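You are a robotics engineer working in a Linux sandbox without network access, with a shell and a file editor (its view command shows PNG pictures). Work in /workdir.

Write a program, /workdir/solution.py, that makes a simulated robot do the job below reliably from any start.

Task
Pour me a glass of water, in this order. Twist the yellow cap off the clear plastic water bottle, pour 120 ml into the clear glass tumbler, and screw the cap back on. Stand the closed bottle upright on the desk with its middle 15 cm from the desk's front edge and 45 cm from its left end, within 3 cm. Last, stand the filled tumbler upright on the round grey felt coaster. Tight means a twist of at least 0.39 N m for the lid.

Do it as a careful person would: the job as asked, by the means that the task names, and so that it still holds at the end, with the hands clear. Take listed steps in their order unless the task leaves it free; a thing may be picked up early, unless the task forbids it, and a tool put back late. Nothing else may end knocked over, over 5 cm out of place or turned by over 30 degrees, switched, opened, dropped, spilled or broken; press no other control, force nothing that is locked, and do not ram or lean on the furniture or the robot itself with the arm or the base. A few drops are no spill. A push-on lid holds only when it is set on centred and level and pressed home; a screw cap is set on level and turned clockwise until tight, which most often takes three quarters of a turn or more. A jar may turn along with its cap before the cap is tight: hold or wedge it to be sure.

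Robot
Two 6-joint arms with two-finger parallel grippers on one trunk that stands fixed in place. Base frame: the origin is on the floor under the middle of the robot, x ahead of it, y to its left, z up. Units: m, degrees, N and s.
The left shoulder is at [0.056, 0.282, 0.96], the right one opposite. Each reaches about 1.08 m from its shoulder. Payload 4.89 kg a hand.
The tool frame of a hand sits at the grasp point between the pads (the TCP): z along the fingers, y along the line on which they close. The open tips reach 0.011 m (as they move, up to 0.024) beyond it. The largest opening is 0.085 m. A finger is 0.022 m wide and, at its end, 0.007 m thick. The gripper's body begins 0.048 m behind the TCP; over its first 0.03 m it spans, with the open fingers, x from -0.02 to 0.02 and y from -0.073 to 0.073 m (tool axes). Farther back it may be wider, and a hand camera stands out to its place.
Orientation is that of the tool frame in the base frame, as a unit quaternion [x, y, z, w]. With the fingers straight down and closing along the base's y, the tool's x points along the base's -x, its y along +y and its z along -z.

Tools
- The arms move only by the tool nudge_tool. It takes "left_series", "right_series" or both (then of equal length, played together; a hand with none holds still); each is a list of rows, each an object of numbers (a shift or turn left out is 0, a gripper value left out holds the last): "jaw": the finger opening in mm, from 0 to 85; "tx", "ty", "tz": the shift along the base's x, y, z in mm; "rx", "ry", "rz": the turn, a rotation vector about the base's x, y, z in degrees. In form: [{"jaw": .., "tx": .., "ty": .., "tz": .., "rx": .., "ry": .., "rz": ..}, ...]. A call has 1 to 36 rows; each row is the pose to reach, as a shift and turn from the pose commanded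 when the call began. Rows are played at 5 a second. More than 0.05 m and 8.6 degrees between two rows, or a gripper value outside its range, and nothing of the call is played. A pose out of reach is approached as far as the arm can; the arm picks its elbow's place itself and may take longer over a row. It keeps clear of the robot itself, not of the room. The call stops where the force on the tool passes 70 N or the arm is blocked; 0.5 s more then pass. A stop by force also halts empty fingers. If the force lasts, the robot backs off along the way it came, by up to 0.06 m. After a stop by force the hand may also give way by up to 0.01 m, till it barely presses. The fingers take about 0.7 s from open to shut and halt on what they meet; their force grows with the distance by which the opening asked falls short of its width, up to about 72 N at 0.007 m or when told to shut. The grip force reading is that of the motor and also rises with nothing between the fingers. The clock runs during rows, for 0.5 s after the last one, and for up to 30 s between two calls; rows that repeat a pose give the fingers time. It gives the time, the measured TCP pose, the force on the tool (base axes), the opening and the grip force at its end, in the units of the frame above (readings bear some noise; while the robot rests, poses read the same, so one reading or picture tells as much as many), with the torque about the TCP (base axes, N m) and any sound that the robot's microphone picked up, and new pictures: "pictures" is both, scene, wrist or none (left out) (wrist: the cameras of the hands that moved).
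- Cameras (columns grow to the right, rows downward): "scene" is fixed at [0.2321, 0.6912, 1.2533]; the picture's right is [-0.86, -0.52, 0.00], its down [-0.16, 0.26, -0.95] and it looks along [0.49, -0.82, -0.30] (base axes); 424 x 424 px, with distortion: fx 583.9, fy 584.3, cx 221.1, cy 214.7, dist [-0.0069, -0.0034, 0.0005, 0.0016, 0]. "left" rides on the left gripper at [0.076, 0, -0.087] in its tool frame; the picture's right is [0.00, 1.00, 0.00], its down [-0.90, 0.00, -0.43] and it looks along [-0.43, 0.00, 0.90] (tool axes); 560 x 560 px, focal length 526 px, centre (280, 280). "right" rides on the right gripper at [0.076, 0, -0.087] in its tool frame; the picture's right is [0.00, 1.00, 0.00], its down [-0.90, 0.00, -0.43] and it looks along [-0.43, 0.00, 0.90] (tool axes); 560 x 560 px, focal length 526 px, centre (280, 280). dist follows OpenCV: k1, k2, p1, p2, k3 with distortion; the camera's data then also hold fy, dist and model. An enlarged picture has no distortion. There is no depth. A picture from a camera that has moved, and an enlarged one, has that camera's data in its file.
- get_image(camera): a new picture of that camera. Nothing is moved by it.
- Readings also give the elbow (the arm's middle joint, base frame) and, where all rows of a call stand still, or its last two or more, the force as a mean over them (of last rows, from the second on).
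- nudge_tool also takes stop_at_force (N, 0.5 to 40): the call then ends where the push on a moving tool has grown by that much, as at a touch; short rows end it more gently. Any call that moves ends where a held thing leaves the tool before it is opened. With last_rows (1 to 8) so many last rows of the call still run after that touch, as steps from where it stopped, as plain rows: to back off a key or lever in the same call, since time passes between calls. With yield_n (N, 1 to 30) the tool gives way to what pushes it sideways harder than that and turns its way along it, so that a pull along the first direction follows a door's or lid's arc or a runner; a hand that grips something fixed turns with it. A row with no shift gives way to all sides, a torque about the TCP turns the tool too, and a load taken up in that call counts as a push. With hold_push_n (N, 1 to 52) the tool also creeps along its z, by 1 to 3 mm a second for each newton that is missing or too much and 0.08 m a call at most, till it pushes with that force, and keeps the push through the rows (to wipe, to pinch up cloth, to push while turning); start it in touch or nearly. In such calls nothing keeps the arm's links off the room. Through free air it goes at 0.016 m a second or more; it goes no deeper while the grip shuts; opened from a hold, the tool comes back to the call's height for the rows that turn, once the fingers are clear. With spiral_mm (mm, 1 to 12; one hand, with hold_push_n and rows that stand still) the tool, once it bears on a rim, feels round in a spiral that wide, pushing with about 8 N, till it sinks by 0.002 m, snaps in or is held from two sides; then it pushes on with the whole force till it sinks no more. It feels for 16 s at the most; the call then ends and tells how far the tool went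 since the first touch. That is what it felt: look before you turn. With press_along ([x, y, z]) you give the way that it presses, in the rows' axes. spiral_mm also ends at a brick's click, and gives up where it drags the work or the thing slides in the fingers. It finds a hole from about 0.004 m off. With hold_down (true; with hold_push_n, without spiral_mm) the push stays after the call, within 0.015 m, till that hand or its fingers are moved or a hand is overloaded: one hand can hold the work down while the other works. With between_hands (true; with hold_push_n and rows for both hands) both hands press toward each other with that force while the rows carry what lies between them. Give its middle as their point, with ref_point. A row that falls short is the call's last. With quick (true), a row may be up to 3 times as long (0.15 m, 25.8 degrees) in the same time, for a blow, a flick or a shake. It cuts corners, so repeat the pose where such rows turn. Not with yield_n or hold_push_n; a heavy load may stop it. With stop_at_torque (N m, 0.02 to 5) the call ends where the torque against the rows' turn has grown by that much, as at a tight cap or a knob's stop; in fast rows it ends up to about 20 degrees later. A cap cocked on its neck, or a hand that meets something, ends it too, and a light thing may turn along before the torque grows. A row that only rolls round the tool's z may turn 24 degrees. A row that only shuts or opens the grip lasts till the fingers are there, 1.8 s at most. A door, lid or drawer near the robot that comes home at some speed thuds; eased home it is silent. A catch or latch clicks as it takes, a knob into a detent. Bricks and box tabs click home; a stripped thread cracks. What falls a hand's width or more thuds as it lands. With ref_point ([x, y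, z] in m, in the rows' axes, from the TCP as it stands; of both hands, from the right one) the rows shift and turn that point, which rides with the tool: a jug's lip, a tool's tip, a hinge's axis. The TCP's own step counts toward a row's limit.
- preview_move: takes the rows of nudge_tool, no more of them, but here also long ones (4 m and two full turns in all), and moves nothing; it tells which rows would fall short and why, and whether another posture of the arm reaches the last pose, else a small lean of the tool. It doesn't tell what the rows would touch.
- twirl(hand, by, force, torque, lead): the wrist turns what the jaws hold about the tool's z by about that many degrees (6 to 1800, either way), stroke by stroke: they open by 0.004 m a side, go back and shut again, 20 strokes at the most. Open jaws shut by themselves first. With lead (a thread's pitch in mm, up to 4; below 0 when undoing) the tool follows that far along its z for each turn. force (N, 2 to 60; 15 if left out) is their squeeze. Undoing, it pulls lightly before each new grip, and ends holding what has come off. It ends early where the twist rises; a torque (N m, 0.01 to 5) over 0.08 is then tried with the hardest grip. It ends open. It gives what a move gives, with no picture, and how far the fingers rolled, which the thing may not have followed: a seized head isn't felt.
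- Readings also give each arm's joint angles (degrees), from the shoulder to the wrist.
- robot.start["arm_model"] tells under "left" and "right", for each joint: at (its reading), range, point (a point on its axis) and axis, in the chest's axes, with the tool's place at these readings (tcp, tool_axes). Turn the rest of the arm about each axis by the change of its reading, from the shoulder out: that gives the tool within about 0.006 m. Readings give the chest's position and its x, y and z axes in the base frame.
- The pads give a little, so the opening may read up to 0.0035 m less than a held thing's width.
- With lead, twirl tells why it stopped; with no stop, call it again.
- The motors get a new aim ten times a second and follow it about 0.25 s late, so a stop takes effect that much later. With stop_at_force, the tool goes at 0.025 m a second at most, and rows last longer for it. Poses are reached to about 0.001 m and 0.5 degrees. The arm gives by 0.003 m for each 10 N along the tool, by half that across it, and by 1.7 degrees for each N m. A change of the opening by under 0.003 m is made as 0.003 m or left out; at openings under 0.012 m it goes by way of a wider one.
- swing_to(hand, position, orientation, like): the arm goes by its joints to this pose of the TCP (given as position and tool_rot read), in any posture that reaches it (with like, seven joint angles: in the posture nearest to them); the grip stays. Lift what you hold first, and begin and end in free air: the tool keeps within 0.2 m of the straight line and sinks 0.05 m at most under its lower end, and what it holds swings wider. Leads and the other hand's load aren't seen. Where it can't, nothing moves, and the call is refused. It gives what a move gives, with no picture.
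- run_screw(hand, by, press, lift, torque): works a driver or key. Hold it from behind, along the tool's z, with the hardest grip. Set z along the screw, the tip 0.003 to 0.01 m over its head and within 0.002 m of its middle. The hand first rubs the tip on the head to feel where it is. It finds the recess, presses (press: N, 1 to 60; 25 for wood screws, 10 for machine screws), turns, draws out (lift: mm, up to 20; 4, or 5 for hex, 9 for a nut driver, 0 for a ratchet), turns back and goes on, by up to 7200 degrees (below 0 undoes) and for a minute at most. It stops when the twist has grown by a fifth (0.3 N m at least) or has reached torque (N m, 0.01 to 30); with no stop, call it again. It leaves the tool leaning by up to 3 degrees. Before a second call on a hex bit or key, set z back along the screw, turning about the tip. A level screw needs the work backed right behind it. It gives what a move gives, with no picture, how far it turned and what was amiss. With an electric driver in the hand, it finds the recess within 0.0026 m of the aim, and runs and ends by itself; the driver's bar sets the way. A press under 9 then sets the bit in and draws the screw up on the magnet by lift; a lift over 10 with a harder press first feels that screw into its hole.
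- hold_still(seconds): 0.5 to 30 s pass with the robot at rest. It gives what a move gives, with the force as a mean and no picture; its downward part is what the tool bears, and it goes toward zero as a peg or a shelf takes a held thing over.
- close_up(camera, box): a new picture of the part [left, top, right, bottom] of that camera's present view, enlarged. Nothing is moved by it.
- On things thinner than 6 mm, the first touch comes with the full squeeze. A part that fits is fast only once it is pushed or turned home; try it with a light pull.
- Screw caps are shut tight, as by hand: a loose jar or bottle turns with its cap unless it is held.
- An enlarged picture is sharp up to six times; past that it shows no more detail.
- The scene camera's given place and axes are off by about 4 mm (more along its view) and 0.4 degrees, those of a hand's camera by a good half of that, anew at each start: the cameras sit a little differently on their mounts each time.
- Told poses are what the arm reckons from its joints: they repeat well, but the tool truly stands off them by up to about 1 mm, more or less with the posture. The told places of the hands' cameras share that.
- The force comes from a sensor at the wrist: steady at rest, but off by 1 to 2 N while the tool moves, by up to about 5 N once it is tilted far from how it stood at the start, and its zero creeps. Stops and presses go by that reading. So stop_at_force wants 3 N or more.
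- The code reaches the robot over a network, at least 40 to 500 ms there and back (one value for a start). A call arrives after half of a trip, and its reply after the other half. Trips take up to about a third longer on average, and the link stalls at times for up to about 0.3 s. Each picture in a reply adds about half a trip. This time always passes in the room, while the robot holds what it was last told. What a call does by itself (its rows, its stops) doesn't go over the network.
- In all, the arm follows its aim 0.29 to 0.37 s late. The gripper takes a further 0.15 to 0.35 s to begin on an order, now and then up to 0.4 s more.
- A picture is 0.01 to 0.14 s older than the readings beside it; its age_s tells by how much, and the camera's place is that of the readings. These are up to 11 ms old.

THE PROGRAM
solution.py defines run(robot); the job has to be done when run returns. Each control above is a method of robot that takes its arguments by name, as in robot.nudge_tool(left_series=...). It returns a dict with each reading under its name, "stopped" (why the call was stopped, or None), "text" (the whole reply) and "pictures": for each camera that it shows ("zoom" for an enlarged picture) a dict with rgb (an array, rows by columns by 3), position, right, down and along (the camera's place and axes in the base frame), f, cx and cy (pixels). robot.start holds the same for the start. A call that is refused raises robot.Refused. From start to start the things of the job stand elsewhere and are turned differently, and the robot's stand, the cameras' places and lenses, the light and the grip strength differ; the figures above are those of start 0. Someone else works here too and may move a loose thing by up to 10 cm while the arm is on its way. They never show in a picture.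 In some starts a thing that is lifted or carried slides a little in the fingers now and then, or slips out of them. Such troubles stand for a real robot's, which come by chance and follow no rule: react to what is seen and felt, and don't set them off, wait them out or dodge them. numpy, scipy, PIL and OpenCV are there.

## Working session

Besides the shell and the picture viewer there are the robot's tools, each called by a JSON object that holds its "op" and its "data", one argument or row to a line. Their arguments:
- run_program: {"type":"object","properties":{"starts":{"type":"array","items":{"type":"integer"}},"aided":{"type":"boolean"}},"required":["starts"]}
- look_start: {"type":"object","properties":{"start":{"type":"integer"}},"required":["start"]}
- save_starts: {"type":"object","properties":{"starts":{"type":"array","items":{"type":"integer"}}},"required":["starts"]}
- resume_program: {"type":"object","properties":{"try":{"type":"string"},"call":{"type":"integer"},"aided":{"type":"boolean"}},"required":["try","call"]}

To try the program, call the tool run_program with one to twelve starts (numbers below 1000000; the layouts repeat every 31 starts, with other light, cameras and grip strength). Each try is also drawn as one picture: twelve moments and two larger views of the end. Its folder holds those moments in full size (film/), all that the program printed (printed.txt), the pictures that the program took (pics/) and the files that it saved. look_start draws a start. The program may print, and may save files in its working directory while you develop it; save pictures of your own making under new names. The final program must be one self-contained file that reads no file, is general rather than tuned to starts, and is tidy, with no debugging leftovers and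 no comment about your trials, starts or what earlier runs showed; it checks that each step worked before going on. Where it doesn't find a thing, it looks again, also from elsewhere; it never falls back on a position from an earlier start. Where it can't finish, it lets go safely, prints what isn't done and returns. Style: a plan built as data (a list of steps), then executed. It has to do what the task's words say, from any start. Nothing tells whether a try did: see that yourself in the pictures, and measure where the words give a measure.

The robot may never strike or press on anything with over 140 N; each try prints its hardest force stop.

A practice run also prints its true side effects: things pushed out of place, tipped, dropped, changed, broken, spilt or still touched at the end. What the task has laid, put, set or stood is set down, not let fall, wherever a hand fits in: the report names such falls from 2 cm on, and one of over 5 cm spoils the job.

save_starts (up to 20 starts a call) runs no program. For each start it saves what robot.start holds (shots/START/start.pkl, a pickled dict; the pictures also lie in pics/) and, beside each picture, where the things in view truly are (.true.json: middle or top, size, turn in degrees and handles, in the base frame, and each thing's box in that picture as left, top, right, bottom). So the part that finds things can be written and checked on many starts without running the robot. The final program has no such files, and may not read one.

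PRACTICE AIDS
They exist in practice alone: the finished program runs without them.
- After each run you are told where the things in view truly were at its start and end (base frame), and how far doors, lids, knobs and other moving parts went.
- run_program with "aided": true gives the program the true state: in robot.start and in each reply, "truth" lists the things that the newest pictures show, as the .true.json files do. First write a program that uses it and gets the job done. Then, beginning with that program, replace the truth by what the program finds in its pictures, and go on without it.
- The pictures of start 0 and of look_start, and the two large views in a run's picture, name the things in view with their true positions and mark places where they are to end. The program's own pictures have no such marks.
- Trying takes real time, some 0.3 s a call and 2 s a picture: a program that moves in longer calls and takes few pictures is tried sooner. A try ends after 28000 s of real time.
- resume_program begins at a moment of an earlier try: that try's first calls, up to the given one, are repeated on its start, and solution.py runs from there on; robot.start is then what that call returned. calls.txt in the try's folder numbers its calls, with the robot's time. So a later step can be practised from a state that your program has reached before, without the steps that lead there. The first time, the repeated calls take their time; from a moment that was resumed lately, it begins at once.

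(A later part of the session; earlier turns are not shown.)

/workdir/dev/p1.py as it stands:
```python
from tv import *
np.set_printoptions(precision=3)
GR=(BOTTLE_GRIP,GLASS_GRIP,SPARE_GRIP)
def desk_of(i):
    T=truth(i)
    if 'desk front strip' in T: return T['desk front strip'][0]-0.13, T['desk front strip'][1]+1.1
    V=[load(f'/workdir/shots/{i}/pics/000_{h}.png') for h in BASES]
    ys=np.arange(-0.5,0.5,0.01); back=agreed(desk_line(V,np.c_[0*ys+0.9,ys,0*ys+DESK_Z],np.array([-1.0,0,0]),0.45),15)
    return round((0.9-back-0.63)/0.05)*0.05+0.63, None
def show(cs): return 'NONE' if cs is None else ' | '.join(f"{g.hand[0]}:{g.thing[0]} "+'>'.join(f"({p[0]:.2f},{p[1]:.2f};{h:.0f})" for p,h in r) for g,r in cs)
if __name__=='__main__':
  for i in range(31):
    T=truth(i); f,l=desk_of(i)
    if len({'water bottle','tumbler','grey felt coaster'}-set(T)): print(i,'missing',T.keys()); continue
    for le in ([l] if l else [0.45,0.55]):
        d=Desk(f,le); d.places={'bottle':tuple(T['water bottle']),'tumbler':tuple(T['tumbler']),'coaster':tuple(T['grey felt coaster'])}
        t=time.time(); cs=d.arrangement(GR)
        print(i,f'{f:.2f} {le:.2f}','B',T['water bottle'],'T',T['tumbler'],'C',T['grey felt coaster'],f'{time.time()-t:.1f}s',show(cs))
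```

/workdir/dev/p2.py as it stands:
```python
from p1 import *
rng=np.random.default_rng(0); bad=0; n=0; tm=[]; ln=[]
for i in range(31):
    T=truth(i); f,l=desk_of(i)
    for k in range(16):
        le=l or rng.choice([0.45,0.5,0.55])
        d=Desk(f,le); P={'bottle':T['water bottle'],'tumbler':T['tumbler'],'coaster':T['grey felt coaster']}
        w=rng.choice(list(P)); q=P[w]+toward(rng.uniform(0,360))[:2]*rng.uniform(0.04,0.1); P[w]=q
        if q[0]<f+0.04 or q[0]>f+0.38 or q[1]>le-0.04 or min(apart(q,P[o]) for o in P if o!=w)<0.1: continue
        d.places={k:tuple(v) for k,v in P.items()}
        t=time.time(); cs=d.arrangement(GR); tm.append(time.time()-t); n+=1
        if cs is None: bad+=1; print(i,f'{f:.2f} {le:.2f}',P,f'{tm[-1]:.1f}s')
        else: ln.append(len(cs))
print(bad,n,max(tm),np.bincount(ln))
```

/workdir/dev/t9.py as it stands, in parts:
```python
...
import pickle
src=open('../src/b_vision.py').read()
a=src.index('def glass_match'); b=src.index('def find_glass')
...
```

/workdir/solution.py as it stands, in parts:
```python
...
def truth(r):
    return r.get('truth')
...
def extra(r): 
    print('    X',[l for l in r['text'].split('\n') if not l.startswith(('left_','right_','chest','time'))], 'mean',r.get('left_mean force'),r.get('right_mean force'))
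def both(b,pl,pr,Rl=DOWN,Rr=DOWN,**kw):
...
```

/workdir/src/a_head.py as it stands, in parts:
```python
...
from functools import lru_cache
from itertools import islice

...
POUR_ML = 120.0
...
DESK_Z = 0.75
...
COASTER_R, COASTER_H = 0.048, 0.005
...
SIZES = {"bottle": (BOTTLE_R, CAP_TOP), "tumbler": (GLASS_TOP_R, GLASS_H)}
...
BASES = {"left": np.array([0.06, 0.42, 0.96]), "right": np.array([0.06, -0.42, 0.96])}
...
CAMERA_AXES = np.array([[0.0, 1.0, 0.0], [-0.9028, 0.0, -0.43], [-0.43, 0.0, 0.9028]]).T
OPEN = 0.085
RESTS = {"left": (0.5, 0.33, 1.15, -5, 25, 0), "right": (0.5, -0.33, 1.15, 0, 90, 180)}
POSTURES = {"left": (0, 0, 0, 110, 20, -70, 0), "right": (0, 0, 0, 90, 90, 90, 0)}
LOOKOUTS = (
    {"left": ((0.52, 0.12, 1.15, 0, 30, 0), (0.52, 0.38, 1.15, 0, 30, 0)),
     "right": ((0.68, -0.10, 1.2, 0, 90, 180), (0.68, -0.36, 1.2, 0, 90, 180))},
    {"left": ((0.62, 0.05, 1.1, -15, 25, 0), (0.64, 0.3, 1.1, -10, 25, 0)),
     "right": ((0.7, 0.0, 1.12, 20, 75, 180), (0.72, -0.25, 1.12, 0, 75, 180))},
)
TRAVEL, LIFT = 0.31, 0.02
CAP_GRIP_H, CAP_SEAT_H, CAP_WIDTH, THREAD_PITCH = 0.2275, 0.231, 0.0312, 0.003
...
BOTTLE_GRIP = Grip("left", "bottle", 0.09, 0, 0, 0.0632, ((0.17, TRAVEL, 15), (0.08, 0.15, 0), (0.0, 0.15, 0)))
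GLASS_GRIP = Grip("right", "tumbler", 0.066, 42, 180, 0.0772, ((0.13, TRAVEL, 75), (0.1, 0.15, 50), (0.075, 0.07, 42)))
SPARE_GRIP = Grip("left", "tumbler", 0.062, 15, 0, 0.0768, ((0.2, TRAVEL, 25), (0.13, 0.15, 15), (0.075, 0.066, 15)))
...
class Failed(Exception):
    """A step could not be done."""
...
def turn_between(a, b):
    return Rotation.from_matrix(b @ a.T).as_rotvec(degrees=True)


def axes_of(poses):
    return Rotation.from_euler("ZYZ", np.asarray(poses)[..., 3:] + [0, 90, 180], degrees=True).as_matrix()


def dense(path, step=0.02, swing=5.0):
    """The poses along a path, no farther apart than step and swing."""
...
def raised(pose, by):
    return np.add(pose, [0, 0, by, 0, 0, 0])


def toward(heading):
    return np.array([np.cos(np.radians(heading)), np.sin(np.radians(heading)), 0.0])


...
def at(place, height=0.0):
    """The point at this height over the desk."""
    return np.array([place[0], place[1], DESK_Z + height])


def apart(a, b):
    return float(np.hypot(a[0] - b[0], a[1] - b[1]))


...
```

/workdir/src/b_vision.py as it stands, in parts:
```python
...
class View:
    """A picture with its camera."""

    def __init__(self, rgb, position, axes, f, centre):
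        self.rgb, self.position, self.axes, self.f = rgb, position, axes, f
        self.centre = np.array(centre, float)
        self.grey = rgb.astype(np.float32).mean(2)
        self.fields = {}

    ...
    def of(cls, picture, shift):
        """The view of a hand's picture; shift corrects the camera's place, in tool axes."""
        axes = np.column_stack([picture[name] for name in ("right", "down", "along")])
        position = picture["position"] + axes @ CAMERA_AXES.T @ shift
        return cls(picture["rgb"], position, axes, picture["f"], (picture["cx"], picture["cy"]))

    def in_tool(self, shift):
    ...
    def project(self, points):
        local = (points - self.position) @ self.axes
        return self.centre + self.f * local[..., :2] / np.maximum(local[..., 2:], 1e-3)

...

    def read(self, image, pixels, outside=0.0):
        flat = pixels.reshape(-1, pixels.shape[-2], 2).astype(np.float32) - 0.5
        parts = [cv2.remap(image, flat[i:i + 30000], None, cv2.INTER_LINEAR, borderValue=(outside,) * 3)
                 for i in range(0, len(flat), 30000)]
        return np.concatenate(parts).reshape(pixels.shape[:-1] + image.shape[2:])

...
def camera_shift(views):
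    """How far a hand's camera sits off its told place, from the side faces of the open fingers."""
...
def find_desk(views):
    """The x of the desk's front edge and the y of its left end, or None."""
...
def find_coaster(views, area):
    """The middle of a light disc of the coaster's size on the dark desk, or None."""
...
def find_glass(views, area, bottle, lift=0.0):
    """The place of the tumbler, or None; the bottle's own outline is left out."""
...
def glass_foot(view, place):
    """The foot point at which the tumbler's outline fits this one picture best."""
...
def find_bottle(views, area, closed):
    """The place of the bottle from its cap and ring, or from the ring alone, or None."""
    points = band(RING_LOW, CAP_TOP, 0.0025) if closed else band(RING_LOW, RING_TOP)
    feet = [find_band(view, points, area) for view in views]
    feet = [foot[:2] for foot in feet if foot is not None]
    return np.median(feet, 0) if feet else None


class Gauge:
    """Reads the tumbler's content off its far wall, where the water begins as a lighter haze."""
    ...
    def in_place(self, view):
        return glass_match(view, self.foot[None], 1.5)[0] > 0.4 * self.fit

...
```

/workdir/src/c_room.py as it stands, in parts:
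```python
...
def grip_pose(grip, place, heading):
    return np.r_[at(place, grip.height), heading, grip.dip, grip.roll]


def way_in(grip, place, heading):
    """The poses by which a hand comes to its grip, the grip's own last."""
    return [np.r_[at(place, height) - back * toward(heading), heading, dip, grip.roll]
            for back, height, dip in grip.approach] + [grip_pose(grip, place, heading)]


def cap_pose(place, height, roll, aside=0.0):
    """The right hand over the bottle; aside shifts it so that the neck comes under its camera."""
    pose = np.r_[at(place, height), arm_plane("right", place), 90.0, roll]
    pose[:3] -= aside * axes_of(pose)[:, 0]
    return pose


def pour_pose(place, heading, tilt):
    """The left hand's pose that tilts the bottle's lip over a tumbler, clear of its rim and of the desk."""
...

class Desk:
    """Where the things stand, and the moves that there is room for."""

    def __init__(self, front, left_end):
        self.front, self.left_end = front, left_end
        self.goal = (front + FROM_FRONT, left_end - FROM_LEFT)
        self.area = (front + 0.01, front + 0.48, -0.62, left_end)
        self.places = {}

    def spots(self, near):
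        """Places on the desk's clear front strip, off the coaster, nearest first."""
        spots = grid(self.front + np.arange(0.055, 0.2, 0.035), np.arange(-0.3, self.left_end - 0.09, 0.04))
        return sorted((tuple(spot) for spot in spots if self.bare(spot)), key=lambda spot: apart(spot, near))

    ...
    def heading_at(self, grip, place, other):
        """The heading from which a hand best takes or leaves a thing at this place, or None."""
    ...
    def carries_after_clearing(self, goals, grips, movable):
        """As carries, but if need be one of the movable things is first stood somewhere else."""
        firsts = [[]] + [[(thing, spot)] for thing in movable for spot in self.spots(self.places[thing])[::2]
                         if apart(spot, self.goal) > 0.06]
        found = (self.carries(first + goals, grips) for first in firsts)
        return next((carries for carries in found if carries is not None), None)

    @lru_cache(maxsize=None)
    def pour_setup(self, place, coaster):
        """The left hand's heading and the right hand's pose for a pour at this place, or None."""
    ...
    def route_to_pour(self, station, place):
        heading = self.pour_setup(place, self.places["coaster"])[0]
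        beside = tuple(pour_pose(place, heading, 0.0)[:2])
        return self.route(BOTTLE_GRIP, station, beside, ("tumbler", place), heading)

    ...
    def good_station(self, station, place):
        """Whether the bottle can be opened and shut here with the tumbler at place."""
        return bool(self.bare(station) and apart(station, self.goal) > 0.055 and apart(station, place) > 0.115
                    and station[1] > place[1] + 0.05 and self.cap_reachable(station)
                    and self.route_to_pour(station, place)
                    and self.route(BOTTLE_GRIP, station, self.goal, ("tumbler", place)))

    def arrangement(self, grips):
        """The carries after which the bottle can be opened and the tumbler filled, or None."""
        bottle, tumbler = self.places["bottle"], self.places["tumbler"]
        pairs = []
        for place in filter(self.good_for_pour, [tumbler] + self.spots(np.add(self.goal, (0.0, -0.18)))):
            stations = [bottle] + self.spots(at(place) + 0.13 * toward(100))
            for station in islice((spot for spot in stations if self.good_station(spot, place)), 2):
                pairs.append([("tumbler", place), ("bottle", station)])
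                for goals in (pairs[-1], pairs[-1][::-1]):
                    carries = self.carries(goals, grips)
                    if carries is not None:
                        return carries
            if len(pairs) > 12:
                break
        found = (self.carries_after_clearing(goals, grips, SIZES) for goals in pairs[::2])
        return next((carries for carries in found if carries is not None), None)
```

```bash
cd /workdir/src; python3 - <<'E'
s=open('c_room.py').read()
a=s.index('    def arrangement')
s=s[:a]+'''    def layouts(self):
        """Good places for the tumbler and the bottle, the present ones first, each in both orders."""
        bottle, tumbler = self.places["bottle"], self.places["tumbler"]
        for place in filter(self.good_for_pour, [tumbler] + self.spots(np.add(self.goal, (0.0, -0.18)))):
            stations = [bottle] + self.spots(at(place) + 0.13 * toward(100))
            for station in islice((spot for spot in stations if self.good_station(spot, place)), 2):
                yield [("tumbler", place), ("bottle", station)]
                yield [("bottle", station), ("tumbler", place)]

    def arrangement(self, grips):
        """The carries after which the bottle can be opened and the tumbler filled, or None."""
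        return first_found(chain(
            (self.carries(goals, grips) for goals in islice(self.layouts(), 60)),
            (self.carries_after_clearing(goals, grips, SIZES) for goals in islice(self.layouts(), 12))))
'''
s=s.replace('''        found = (self.carries(first + goals, grips) for first in firsts)
        return next((carries for carries in found if carries is not None), None)
''','''        return first_found(self.carries(first + goals, grips) for first in firsts)
''')
s=s.replace('''class Desk:''','''def first_found(results):
    return next((result for result in results if result is not None), None)


class Desk:''')
open('c_room.py','w').write(s)
E
sed -i 's/^from itertools import islice/from itertools import chain, islice/' a_head.py
cat > d_arm.py <<'E'


# ---------------------------------------------------------------- the arms

class Arm:
    """An arm with its hand and its camera."""

    def __init__(self, robot, hand, readings):
        self.robot, self.hand, self.readings = robot, hand, readings
        self.angles = np.array(RESTS[hand][3:], float)
        self.camera_shift = np.zeros(3)

    def __getitem__(self, reading):
        return np.array(self.readings[f"{self.hand}_{reading}"])

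    @property
    def pose(self):
        return np.r_[self["position"], self.angles]

    @property
    def axes(self):
        return Rotation.from_quat(self["tool_rot"]).as_matrix()

    def call(self, control, **arguments):
        try:
            reply = getattr(self.robot, control)(**arguments)
        except self.robot.Refused as refusal:
            raise Failed(f"the robot refused a call: {refusal}") from None
        self.readings.update(reply)
        return reply

    def play(self, rows, **options):
        """Play rows; gives why they were stopped, or None."""
        return self.call("nudge_tool", **{f"{self.hand}_series": rows}, **options)["stopped"]

    def follow(self, path, step, swing, settle=True, **options):
        """Go along a path of poses; gives why the arm was stopped, or None."""
        poses = dense([self.pose, *path], step, swing)[1:]
        if swing > 8:
            poses = np.vstack([self.pose, poses])
        if settle:
            poses = np.vstack([poses, poses[-1]])
        size = min(36, int(165 / swing))
        for part in np.array_split(poses, -(-len(poses) // size)):
            passed = dense([self.pose, *part], 1.0, 1.0)
            rows = np.c_[1000 * (part[:, :3] - self["position"]), turn_between(self.axes, axes_of(part))]
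            stopped = self.play([dict(zip(("tx", "ty", "tz", "rx", "ry", "rz"), row)) for row in rows.tolist()], **options)
            if stopped or np.linalg.norm(turn_between(self.axes, axes_of(part[-1]))) > 3:
                self.angles = passed[np.linalg.norm(turn_between(self.axes, axes_of(passed)), axis=1).argmin(), 3:]
                return stopped or "it fell short"
            self.angles = part[-1, 3:]
        return None

    def move(self, *path, step=0.04, swing=7.0, **options):
        """Go along a path through free air."""
        stopped = self.follow(path, step, swing, **options)
        if stopped or np.linalg.norm(self["position"] - path[-1][:3]) > 0.008:
            raise Failed(f"the {self.hand} arm did not get to its aim: {stopped or 'it fell short'}")

    def feel(self, pose, force, step=0.004):
        """Go to a pose, but stop at a touch; tells whether it was stopped."""
        return bool(self.follow([pose], step, 4.0, settle=False, stop_at_force=force))

    def roll(self, to):
        """Roll the hand in free air."""
        self.move(np.r_[self.pose[:5], to], swing=20.0)

    def swing(self, pose):
        self.call("swing_to", hand=self.hand, position=list(pose[:3]), like=list(POSTURES[self.hand]),
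                  orientation=Rotation.from_matrix(axes_of(pose)).as_quat().tolist())
        self.angles = np.array(pose[3:], float)

    def jaw(self, opening):
        self.play([{"jaw": round(1000 * opening, 1)}] * 2)

    def grips(self, width):
        return abs(self["width"] - width) < 0.003

    def force(self):
        self.call("hold_still", seconds=0.5)
        return self["mean force"]

    def look(self):
        return View.of(self.call("get_image", camera=self.hand)["pictures"][self.hand], self.camera_shift)

    def look_closely(self, box):
        """An enlarged view, and the time at which it was taken."""
        reply = self.call("close_up", camera=self.hand, box=box)
        picture = reply["pictures"]["zoom"]
        return View.of(picture, self.camera_shift), reply["time"] - picture["age_s"]
E
python3 - <<'E'
s=open('b_vision.py').read()
s=s.replace('''    def read(self, image, pixels''','''    def box(self, point, reach):
        """The square of the picture that holds everything within reach of a point."""
        size = len(self.rgb)
        half = min(reach * self.f / np.linalg.norm(point - self.position), size / 2)
        middle = np.clip(self.project(point), half, size - half)
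        return [int(value) for value in np.r_[middle - half, middle + half]]

    def read(self, image, pixels''')
s=s.replace('''    def __init__(self, rgb, position, axes, f, centre):
        self.rgb, self.position, self.axes, self.f = rgb, position, axes, f
''','''    def __init__(self, rgb, position, axes, f, centre):
        self.rgb, self.position, self.axes, self.f = rgb, position, axes, f
''')
s=s.replace('''    def box(self''','''    def shifted(self, shift):
        """The same view with its camera's place corrected by a shift in tool axes."""
        return View(self.rgb, self.position + self.axes @ CAMERA_AXES.T @ shift, self.axes, self.f, self.centre)

    def box(self''')
s=s.replace('''        position = picture["position"] + axes @ CAMERA_AXES.T @ shift
        return cls(picture["rgb"], position, axes, picture["f"], (picture["cx"], picture["cy"]))
''','''        return cls(picture["rgb"], picture["position"], axes, picture["f"], (picture["cx"], picture["cy"])).shifted(shift)
''')
open('b_vision.py','w').write(s)
s=open('a_head.py').read()
s=s.replace('''    return Rotation.from_matrix(b @ a.T).as_rotvec(degrees=True)''','''    return Rotation.from_matrix(b @ a.T).as_rotvec(degrees=True)''')
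open('a_head.py','w').write(s)
E
cat > e_job.py <<'E'


# ---------------------------------------------------------------- the job

class Job:
    """The steps of the job and what is known while they run."""

    def __init__(self, robot):
        readings = dict(robot.start)
        self.arms = {hand: Arm(robot, hand, readings) for hand in BASES}
        self.left, self.right = self.arms["left"], self.arms["right"]
        self.desk = None
        self.held = None
        self.aloft = False
        self.exits = {hand: [] for hand in BASES}
        self.cap_on = True
        self.cap_in_hand = False
        self.poured = 0.0
        self.flow_tilt = 58.0
        self.on_coaster = False

    # -- looking

    def views_from(self, lookouts):
        views = {}
        for hand, poses in lookouts.items():
            self.rest(hand)
            for pose in poses:
                self.arms[hand].move(pose)
                views.setdefault(hand, []).append(self.arms[hand].look())
            self.rest(hand)
        return views

    def find(self, thing, views, reach=None):
        """Look for a thing in these views, within reach of where it was; notes its place if found."""
        area, places = self.desk.area, self.desk.places
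        if reach:
            x, y = places[thing]
            area = (x - reach, x + reach, y - reach, y + reach)
        if thing == "bottle":
            place = find_bottle(views, area, not self.cap_in_hand)
        elif thing == "coaster":
            place = find_coaster(views, area)
        else:
            place = find_glass(views, area, places.get("bottle", (0, 0)), COASTER_H * self.on_coaster)
        note("found", thing, place)
        if place is not None:
            places[thing] = tuple(place)
        return place is not None

    def survey(self):
        for hand, arm in self.arms.items():
            arm.jaw(OPEN)
            arm.swing(RESTS[hand])
        views = []
        for lookouts in LOOKOUTS:
            for hand, own in self.views_from(lookouts).items():
                shift = camera_shift(own)
                views += [view.shifted(shift - self.arms[hand].camera_shift) for view in own]
                self.arms[hand].camera_shift = shift
                note("shift", hand, shift)
            edges = find_desk(views)
            note("desk", edges)
            if edges:
                self.desk = Desk(*edges)
                if all(self.find(thing, views) for thing in ("bottle", "coaster", "tumbler")):
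                    return
        raise Failed("the desk, the bottle, the coaster or the tumbler was not found")

    def search(self, *things):
        """Look over the whole desk again for things that are not where they were."""
        self.let_go()
        views = []
        for lookouts in LOOKOUTS:
            views += chain(*self.views_from(lookouts).values())
            if all(self.find(thing, views) for thing in things):
                return
        raise Failed(f"the {' or the '.join(things)} was not found")

    # -- carrying

    def rest(self, hand):
        """Bring a hand that holds no vessel up and out of the way."""
        arm = self.arms[hand]
        path, self.exits[hand] = self.exits[hand], []
        if path:
            arm.move(*path, step=0.03)
        if np.linalg.norm(arm.pose[:3] - RESTS[hand][:3]) > 0.01:
            arm.move(raised(arm.pose, max(DESK_Z + TRAVEL - arm.pose[2], 0.0)), RESTS[hand])

    def fetch(self, grip, heading):
        """Take hold of a thing, looking at it on the way; False if it is not where it was."""
        if self.held == grip:
            return True
        self.let_go()
        for hand in BASES:
            if hand != grip.hand or self.exits[hand]:
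                self.rest(hand)
        arm, planned = self.arms[grip.hand], self.desk.places[grip.thing]
        for stage in range(len(grip.approach)):
            pose = way_in(grip, self.desk.places[grip.thing], heading)[stage]
            arm.move(pose)
            self.exits[grip.hand].insert(0, pose)
            view = arm.look()
            if not self.find(grip.thing, [view], 0.12):
                self.search(grip.thing)
                return False
            if apart(self.desk.places[grip.thing], planned) > 0.018:
                print(f"The {grip.thing} stands elsewhere; planning anew.")
                return False
        *_, before, pose = way_in(grip, self.desk.places[grip.thing], heading)
        pose = raised(pose, COASTER_H * (self.on_coaster and grip.thing == "tumbler"))
        if np.linalg.norm((arm.pose - before)[:3]) > 0.0015:
            arm.move(before)
        self.exits[grip.hand][0] = before
        if arm.feel(pose, 6.0, 0.005):
            raise Failed(f"the hand met something on its way to the {grip.thing}")
        arm.jaw(grip.width - 0.0055)
        if not arm.grips(grip.width):
            arm.jaw(OPEN)
            raise Failed(f"the {grip.thing} was not between the fingers")
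        self.held, self.exits[grip.hand] = grip, []
        return True

    def check_hold(self):
        """Follow the held thing's place, and notice if it has left the hand."""
        grip, arm = self.held, self.arms[self.held.hand]
        self.desk.places[grip.thing] = tuple(arm.pose[:2])
        if not arm.grips(grip.width):
            self.aloft = False
            self.let_go()
            raise Failed(f"the {grip.thing} slipped out of the hand")

    def convey(self, route):
        """Carry the held thing along a route, just over the desk."""
        grip, arm = self.held, self.arms[self.held.hand]
        stops = [(arm.pose[:2], arm.pose[3]), *route[1:]]
        self.aloft = True
        try:
            arm.move(*[raised(grip_pose(grip, *stop), LIFT) for stop in stops], step=0.018, swing=4.0)
        finally:
            self.check_hold()

    def set_down(self):
        """Lower the held thing until it stands."""
        grip, arm = self.held, self.arms[self.held.hand]
        hanging = arm.force()[2]
        pose = grip_pose(grip, arm.pose[:2], arm.pose[3])
        for _ in range(3):
            arm.feel(raised(pose, -0.004), 3.0, 0.003)
            if arm.force()[2] - hanging > 1.2:
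                break
        note("set down", arm.pose[2] - pose[2], arm["mean force"][2] - hanging)
        self.aloft = False
        self.check_hold()

    def let_go(self):
        """Stand the held vessel on the desk and open the hand; rest takes the hand away."""
        if self.held and self.aloft:
            self.set_down()
        if self.held:
            grip, arm, self.held = self.held, self.arms[self.held.hand], None
            arm.jaw(OPEN)
            self.exits[grip.hand] = way_in(grip, arm.pose[:2], arm.pose[3])[-2::-1]

    def carry_out(self, plan):
        """Do the first carry that plan() gives, again and again, until it gives no more."""
        for _ in range(8):
            carries = plan()
            note("plan", carries)
            if carries is None:
                raise Failed("there is no room to move the things")
            if not carries:
                return
            grip, route = carries[0]
            if self.fetch(grip, route[0][1]):
                self.convey(route)
                self.set_down()
                self.desk.places[grip.thing] = route[-1][0]
        raise Failed("the things did not stay where they were put")

    def grips(self):
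        return (BOTTLE_GRIP, SPARE_GRIP) if self.cap_in_hand else (BOTTLE_GRIP, GLASS_GRIP, SPARE_GRIP)

    def hold_bottle(self):
        """Have the bottle standing in the left hand where it can be opened, and the tumbler beside it."""
        places = self.desk.places
        for _ in range(4):
            self.carry_out(lambda: self.desk.arrangement(self.grips()))
            station = places["bottle"]
            if self.fetch(BOTTLE_GRIP, self.desk.heading_at(BOTTLE_GRIP, station, ("tumbler", places["tumbler"]))):
                if self.aloft:
                    self.set_down()
                places["bottle"] = station
                return
        raise Failed("the bottle could not be taken")

    # -- the cap

    def settle_bottle(self):
        """Ease the grip for a moment so that the bottle stands flat on its foot."""
        self.left.jaw(BOTTLE_GRIP.width + 0.008)
        self.left.jaw(BOTTLE_GRIP.width - 0.0055)
        self.check_hold()

    def find_neck(self, rolls):
        """The place of the neck from two opposite views, in which the camera's errors cancel."""
        station, found = self.left.pose[:2], []
        self.right.move(raised(self.right.pose, max(DESK_Z + TRAVEL - self.right.pose[2], 0.0)),
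                        cap_pose(station, TRAVEL, rolls[0], 0.04))
        area = (station[0] - 0.03, station[0] + 0.03, station[1] - 0.03, station[1] + 0.03)
        for roll in rolls:
            self.right.roll(roll)
            self.right.move(cap_pose(station, 0.285, roll, 0.04))
            found.append(find_bottle([self.right.look()], area, not self.cap_in_hand))
        note("neck", found)
        if any(place is None for place in found) or apart(*found) > 0.01:
            raise Failed("the bottle's neck was not found")
        return np.mean(found, 0)

    def turn_cap(self, to, swing, **options):
        """Roll the hand that holds the cap, following the thread; tells whether it was stopped."""
        pose = self.right.pose
        aim = raised(np.r_[pose[:5], to], -THREAD_PITCH * (to - pose[5]) / 360)
        return bool(self.right.follow([aim], 0.01, swing, settle=False, **options))

    def take_cap(self, neck, height, roll):
        """Come down over the cap with the fingers apart, and grip it."""
        self.right.jaw(CAP_WIDTH + 0.018)
        self.right.move(np.r_[cap_pose(neck, 0, 0)[:2], self.right.pose[2:]])
        self.right.roll(roll)
        if self.right.feel(cap_pose(neck, height, roll), 6.0, 0.005):
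            raise Failed("the fingers met something beside the cap")
        self.right.jaw(CAP_WIDTH - 0.008)
        if not self.right.grips(CAP_WIDTH):
            raise Failed("the cap was not between the fingers")

    def open_bottle(self):
        if self.cap_in_hand:
            return
        self.hold_bottle()
        self.settle_bottle()
        self.right.jaw(OPEN)
        neck = self.find_neck((90, 270))
        self.right.move(cap_pose(neck, 0.26, 270))
        height = CAP_GRIP_H
        for _ in range(4):
            self.take_cap(neck, height, 348)
            self.cap_on = False
            self.turn_cap(318, 5.0)
            self.turn_cap(12, 18.0)
            height = self.right.pose[2] - DESK_Z
            if not self.right.feel(cap_pose(neck, height + 0.014, 12), 6.0, 0.003):
                self.right.move(cap_pose(neck, TRAVEL, 12))
                self.right.look()
                self.cap_in_hand = self.right.grips(CAP_WIDTH)
                if self.cap_in_hand:
                    return
                break
            self.right.move(cap_pose(neck, height, 12))
        raise Failed("the cap did not come off")

    def close_bottle(self):
        self.hold_bottle()
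        self.settle_bottle()
        neck = self.find_neck((270, 90))
        self.right.roll(12)
        self.right.move(cap_pose(neck, CAP_SEAT_H + 0.014, 12))
        self.right.look()
        self.right.feel(cap_pose(neck, CAP_SEAT_H - 0.004, 12), 5.0, 0.002)
        note("touch", self.right.pose[2] - DESK_Z)
        if self.right.pose[2] - DESK_Z > CAP_SEAT_H + 0.002:
            self.right.play([{}] * 5, hold_push_n=8, spiral_mm=5)
        note("seat", self.right.pose[2] - DESK_Z, self.right.pose[:2] - neck)
        neck = self.right.pose[:2]
        self.cap_in_hand = False
        turned = 0.0
        for stroke in range(3):
            if stroke:
                self.take_cap(neck, self.right.pose[2] - DESK_Z, 12)
            self.right.force()
            slack = self.right["moment"][2]
            stopped = self.turn_cap(348, 7.0, stop_at_torque=0.2, hold_push_n=5)
            turned += self.right.pose[5] - 12
            note("turned", turned, self.right["moment"][2] - slack, self.right.pose[2] - DESK_Z)
            while stopped and self.right.pose[5] < 348 and self.right["moment"][2] - slack < 0.55:
                self.turn_cap(self.right.pose[5] + 3, 3.0)
                note("more", self.right["moment"][2] - slack)
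            if self.right["moment"][2] - slack >= 0.55:
                break
        else:
            raise Failed("the cap did not get tight")
        self.right.jaw(OPEN)
        self.right.move(cap_pose(neck, 0.285, self.right.pose[5]))
        self.right.look()
        self.cap_on = True
        self.rest("right")

    # -- pouring

    def watch_tumbler(self):
        """Bring the right camera to the tumbler; gives the left hand's heading and the part to enlarge."""
        places = self.desk.places
        for _ in range(3):
            self.hold_bottle()
            planned = places["tumbler"]
            heading, watch = self.desk.pour_setup(planned, places["coaster"])
            self.right.move(raised(watch, DESK_Z + TRAVEL - watch[2]))
            self.right.move(watch)
            view = self.right.look()
            if not self.find("tumbler", [view], 0.12):
                self.search("tumbler")
            elif apart(places["tumbler"], planned) < 0.015:
                seen, places["tumbler"] = places["tumbler"], planned
                return seen, heading, view
            self.rest("right")
        raise Failed("the tumbler did not stay in its place")

    def trickle(self, tip, box, gauge):
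        """Tilt on by the water's rise until the rest that is under way makes up the measure."""
        tilt, times, volumes = self.flow_tilt, [], []
        while tilt < 112:
            tip(tilt, 3.0)
            view, time = self.right.look_closely(box)
            if not gauge.in_place(view):
                raise Failed("the tumbler is no longer in its place")
            self.poured = max(self.poured, gauge.read(view, self.poured) or 0.0)
            times, volumes = times[-2:] + [time], volumes[-2:] + [self.poured]
            flow, period = (np.polyfit(times, volumes, 1)[0], np.diff(times).mean()) if times[1:] else (0.0, 1.0)
            missing = POUR_ML - self.poured - flow * (0.35 + 0.6 * period)
            note("pour", tilt, self.poured, flow, period)
            if missing < flow * period / 2:
                self.flow_tilt = tilt - 2
                return
            if self.poured < 2:
                tilt += 2.5 if tilt < 74 else 1.5
            else:
                wanted = np.clip(missing / 5, 1.8, 6.0)
                tilt += np.clip(0.25 * (wanted - flow) + wanted / 20, -1.5, 1.3) * min(period, 1.6)
        raise Failed("no more water comes out of the bottle")

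    def pour(self):
        place, heading, view = self.watch_tumbler()
        station = self.desk.places["bottle"]
        route = self.desk.route_to_pour(station, self.desk.places["tumbler"])
        box = view.box(at(place, 0.075), 0.088)
        foot = glass_foot(self.right.look_closely(box)[0], place)
        note("foot", foot)

        def tip(tilt, swing):
            tilts = np.linspace(self.left.pose[5], tilt, int(abs(tilt - self.left.pose[5]) / (swing - 0.1)) + 2)
            self.left.move(*[pour_pose(place, heading, value) for value in tilts[1:]], swing=swing, settle=False)

        self.convey(route)
        self.left.move(pour_pose(place, heading, 0.0))
        try:
            tip(48.0, 4.0)
            gauge = Gauge(self.right.look_closely(box)[0], foot, self.poured == 0)
            for _ in range(4):
                self.trickle(tip, box, gauge)
                tip(self.flow_tilt - 20, 7.0)
                self.left.force()
                self.poured = gauge.read(self.right.look_closely(box)[0], self.poured) or self.poured
                if self.poured > POUR_ML - 4:
                    break
        finally:
            tip(0.0, 4.0)
            self.check_hold()
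        print(f"The tumbler holds {self.poured:.0f} ml.")
        self.convey(route[::-1])
        self.set_down()
        self.desk.places["bottle"] = station

    # -- serving

    def put_bottle(self):
        for _ in range(3):
            self.carry_out(lambda: self.desk.carries_after_clearing([("bottle", self.desk.goal)], self.grips(), ["tumbler"]))
            self.let_go()
            exits, self.exits["left"] = self.exits["left"][:2], self.exits["left"][2:]
            self.left.move(*exits, step=0.03)
            if not self.find("bottle", [self.left.look()], 0.12):
                self.search("bottle")
            self.rest("left")
            if apart(self.desk.places["bottle"], self.desk.goal) < 0.012:
                return
        raise Failed("the bottle does not stand at its place")

    def serve(self):
        places = self.desk.places
        self.right.move(np.r_[at(places["coaster"], TRAVEL) - 0.12 * toward(10), 10, 80, 180])
        if not self.find("coaster", [self.right.look()], 0.12):
            self.search("coaster")
        self.carry_out(lambda: self.desk.carries_after_clearing([("tumbler", places["coaster"])], self.grips(), ["tumbler"]))
        self.on_coaster = True
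        self.let_go()
        exits, self.exits["right"] = self.exits["right"][:2], self.exits["right"][2:]
        self.right.move(*exits, step=0.03)
        view = self.right.look()
        self.find("tumbler", [view], 0.12)
        self.find("coaster", [view], 0.12)
        self.rest("right")

    def make_safe(self):
        """After a mishap, take the empty hands out of the way."""
        for hand in BASES:
            if not (self.held and self.held.hand == hand):
                if not (hand == "right" and self.cap_in_hand):
                    self.arms[hand].jaw(OPEN)
                self.rest(hand)


Step = namedtuple("Step", "name action")
PLAN = [
    Step("find the things", Job.survey),
    Step("twist the cap off", Job.open_bottle),
    Step("pour the water", Job.pour),
    Step("screw the cap back on", Job.close_bottle),
    Step("stand the bottle at its place", Job.put_bottle),
    Step("stand the tumbler on the coaster", Job.serve),
]


def run(robot):
    job = Job(robot)
    for index, step in enumerate(PLAN):
        for _ in range(2):
            try:
                step.action(job)
                break
            except Failed as failure:
                print(f"Could not {step.name}: {failure}.")
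                job.make_safe()
        else:
            job.let_go()
            job.make_safe()
            print("Not done: " + "; ".join(step.name for step in PLAN[index:]) + ".")
            return
    print("Done.")
E
cat > ../dev/trace.py <<'E'


# ---- development tracing
import time as _time
_T = open("trace.txt", "w", buffering=1)
np.set_printoptions(precision=4, suppress=True, linewidth=250, legacy="1.25")
def _f(v):
    if isinstance(v, Grip): return v.hand[0] + ":" + v.thing
    if isinstance(v, (float, np.floating)): return f"{v:.4f}"
    if isinstance(v, (list, tuple, np.ndarray)) and np.ndim(np.array(v, object)) > 0: return "(" + " ".join(_f(x) for x in v) + ")"
    return str(v)
def note(*a):
    try: _T.write("   # " + " ".join(_f(x) for x in a) + "\n")
    except Exception: _T.write("   # " + str(a) + "\n")
class _Proxy:
    def __init__(s, r): s.r = r; s.start = r.start; s.Refused = r.Refused; s.n = 0; s.truth = {}; s.t0 = _time.time()
    def __getattr__(s, name):
        def f(**kw):
            try: r = getattr(s.r, name)(**kw)
            except s.Refused as e:
                _T.write(f"REFUSED {name} {e}\n"); raise
            s.n += 1
            hs = [h for h in BASES if h + "_series" in kw or kw.get("hand") == h]
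            o = {k: v for k, v in kw.items() if not k.endswith("_series") and k not in ("like", "orientation", "position", "hand")}
            line = f"{s.n} t={r.get('time')} [{_time.time()-s.t0:.0f}] {name[:5]} {o or ''}"
            for h in hs:
                rows = kw.get(h + "_series", [{}])
                line += f" {h[0]} n={len(rows)} {rows[-1].get('jaw','')} p={r[h+'_position']} j6={r[h+'_joint angles'][-1]} w={r[h+'_width']} F={r[h+'_contact_force']} M={r[h+'_moment']}"
            if name == "hold_still": line += f" L{r.get('left_mean force')} R{r.get('right_mean force')}"
            if r.get("stopped"): line += " STOP " + r["stopped"][:130]
            extra = [l for l in r["text"].split("\n") if any(w in l for w in ("sound", "heard", "thud", "click", "crack"))]
            _T.write(line + (" X " + str(extra) if extra else "") + "\n")
            for t in r.get("truth") or []:
                if t["name"] in ("water bottle", "lid", "tumbler", "grey felt coaster") and (r.get("pictures")):
                    v = f"{t.get('centre')} tilt {t.get('tilt')} yaw {t.get('yaw')} z {t.get('foot_top_z')}"
                    if s.truth.get(t["name"]) != v: s.truth[t["name"]] = v; _T.write(f"      T {t['name']} {v}\n")
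            return r
        return f
_run = run
_print = print
def print(*a):
    _print(*a); _T.write("PRINT " + " ".join(map(str, a)) + "\n")
def run(robot):
    _run(_Proxy(robot))
E
cat > ../dev/build.sh <<'E'
#!/bin/bash
cd /workdir
if [ "$1" = final ]; then cat src/[a-e]_*.py | grep -v '^ *note(' > solution.py
else cat src/[a-e]_*.py dev/trace.py $1 > solution.py; fi
python3 -m pyflakes solution.py 2>/dev/null; python3 -c "import ast;ast.parse(open('/workdir/solution.py').read())"; wc -l solution.py
E
chmod +x ../dev/build.sh; ../dev/build.sh; cd ../dev; python3 p2.py
```

```text
1241 solution.py
7 0.68 0.45 {'bottle': array([0.79 , 0.343]), 'tumbler': array([ 0.941, -0.11 ]), 'coaster': array([ 0.78 , -0.075])} 0.1s
9 0.63 0.45 {'bottle': array([0.767, 0.193]), 'tumbler': array([ 0.904, -0.194]), 'coaster': array([ 0.792, -0.077])} 0.2s
2 430 1.4489853382110596 [  0 111 293  24]
```

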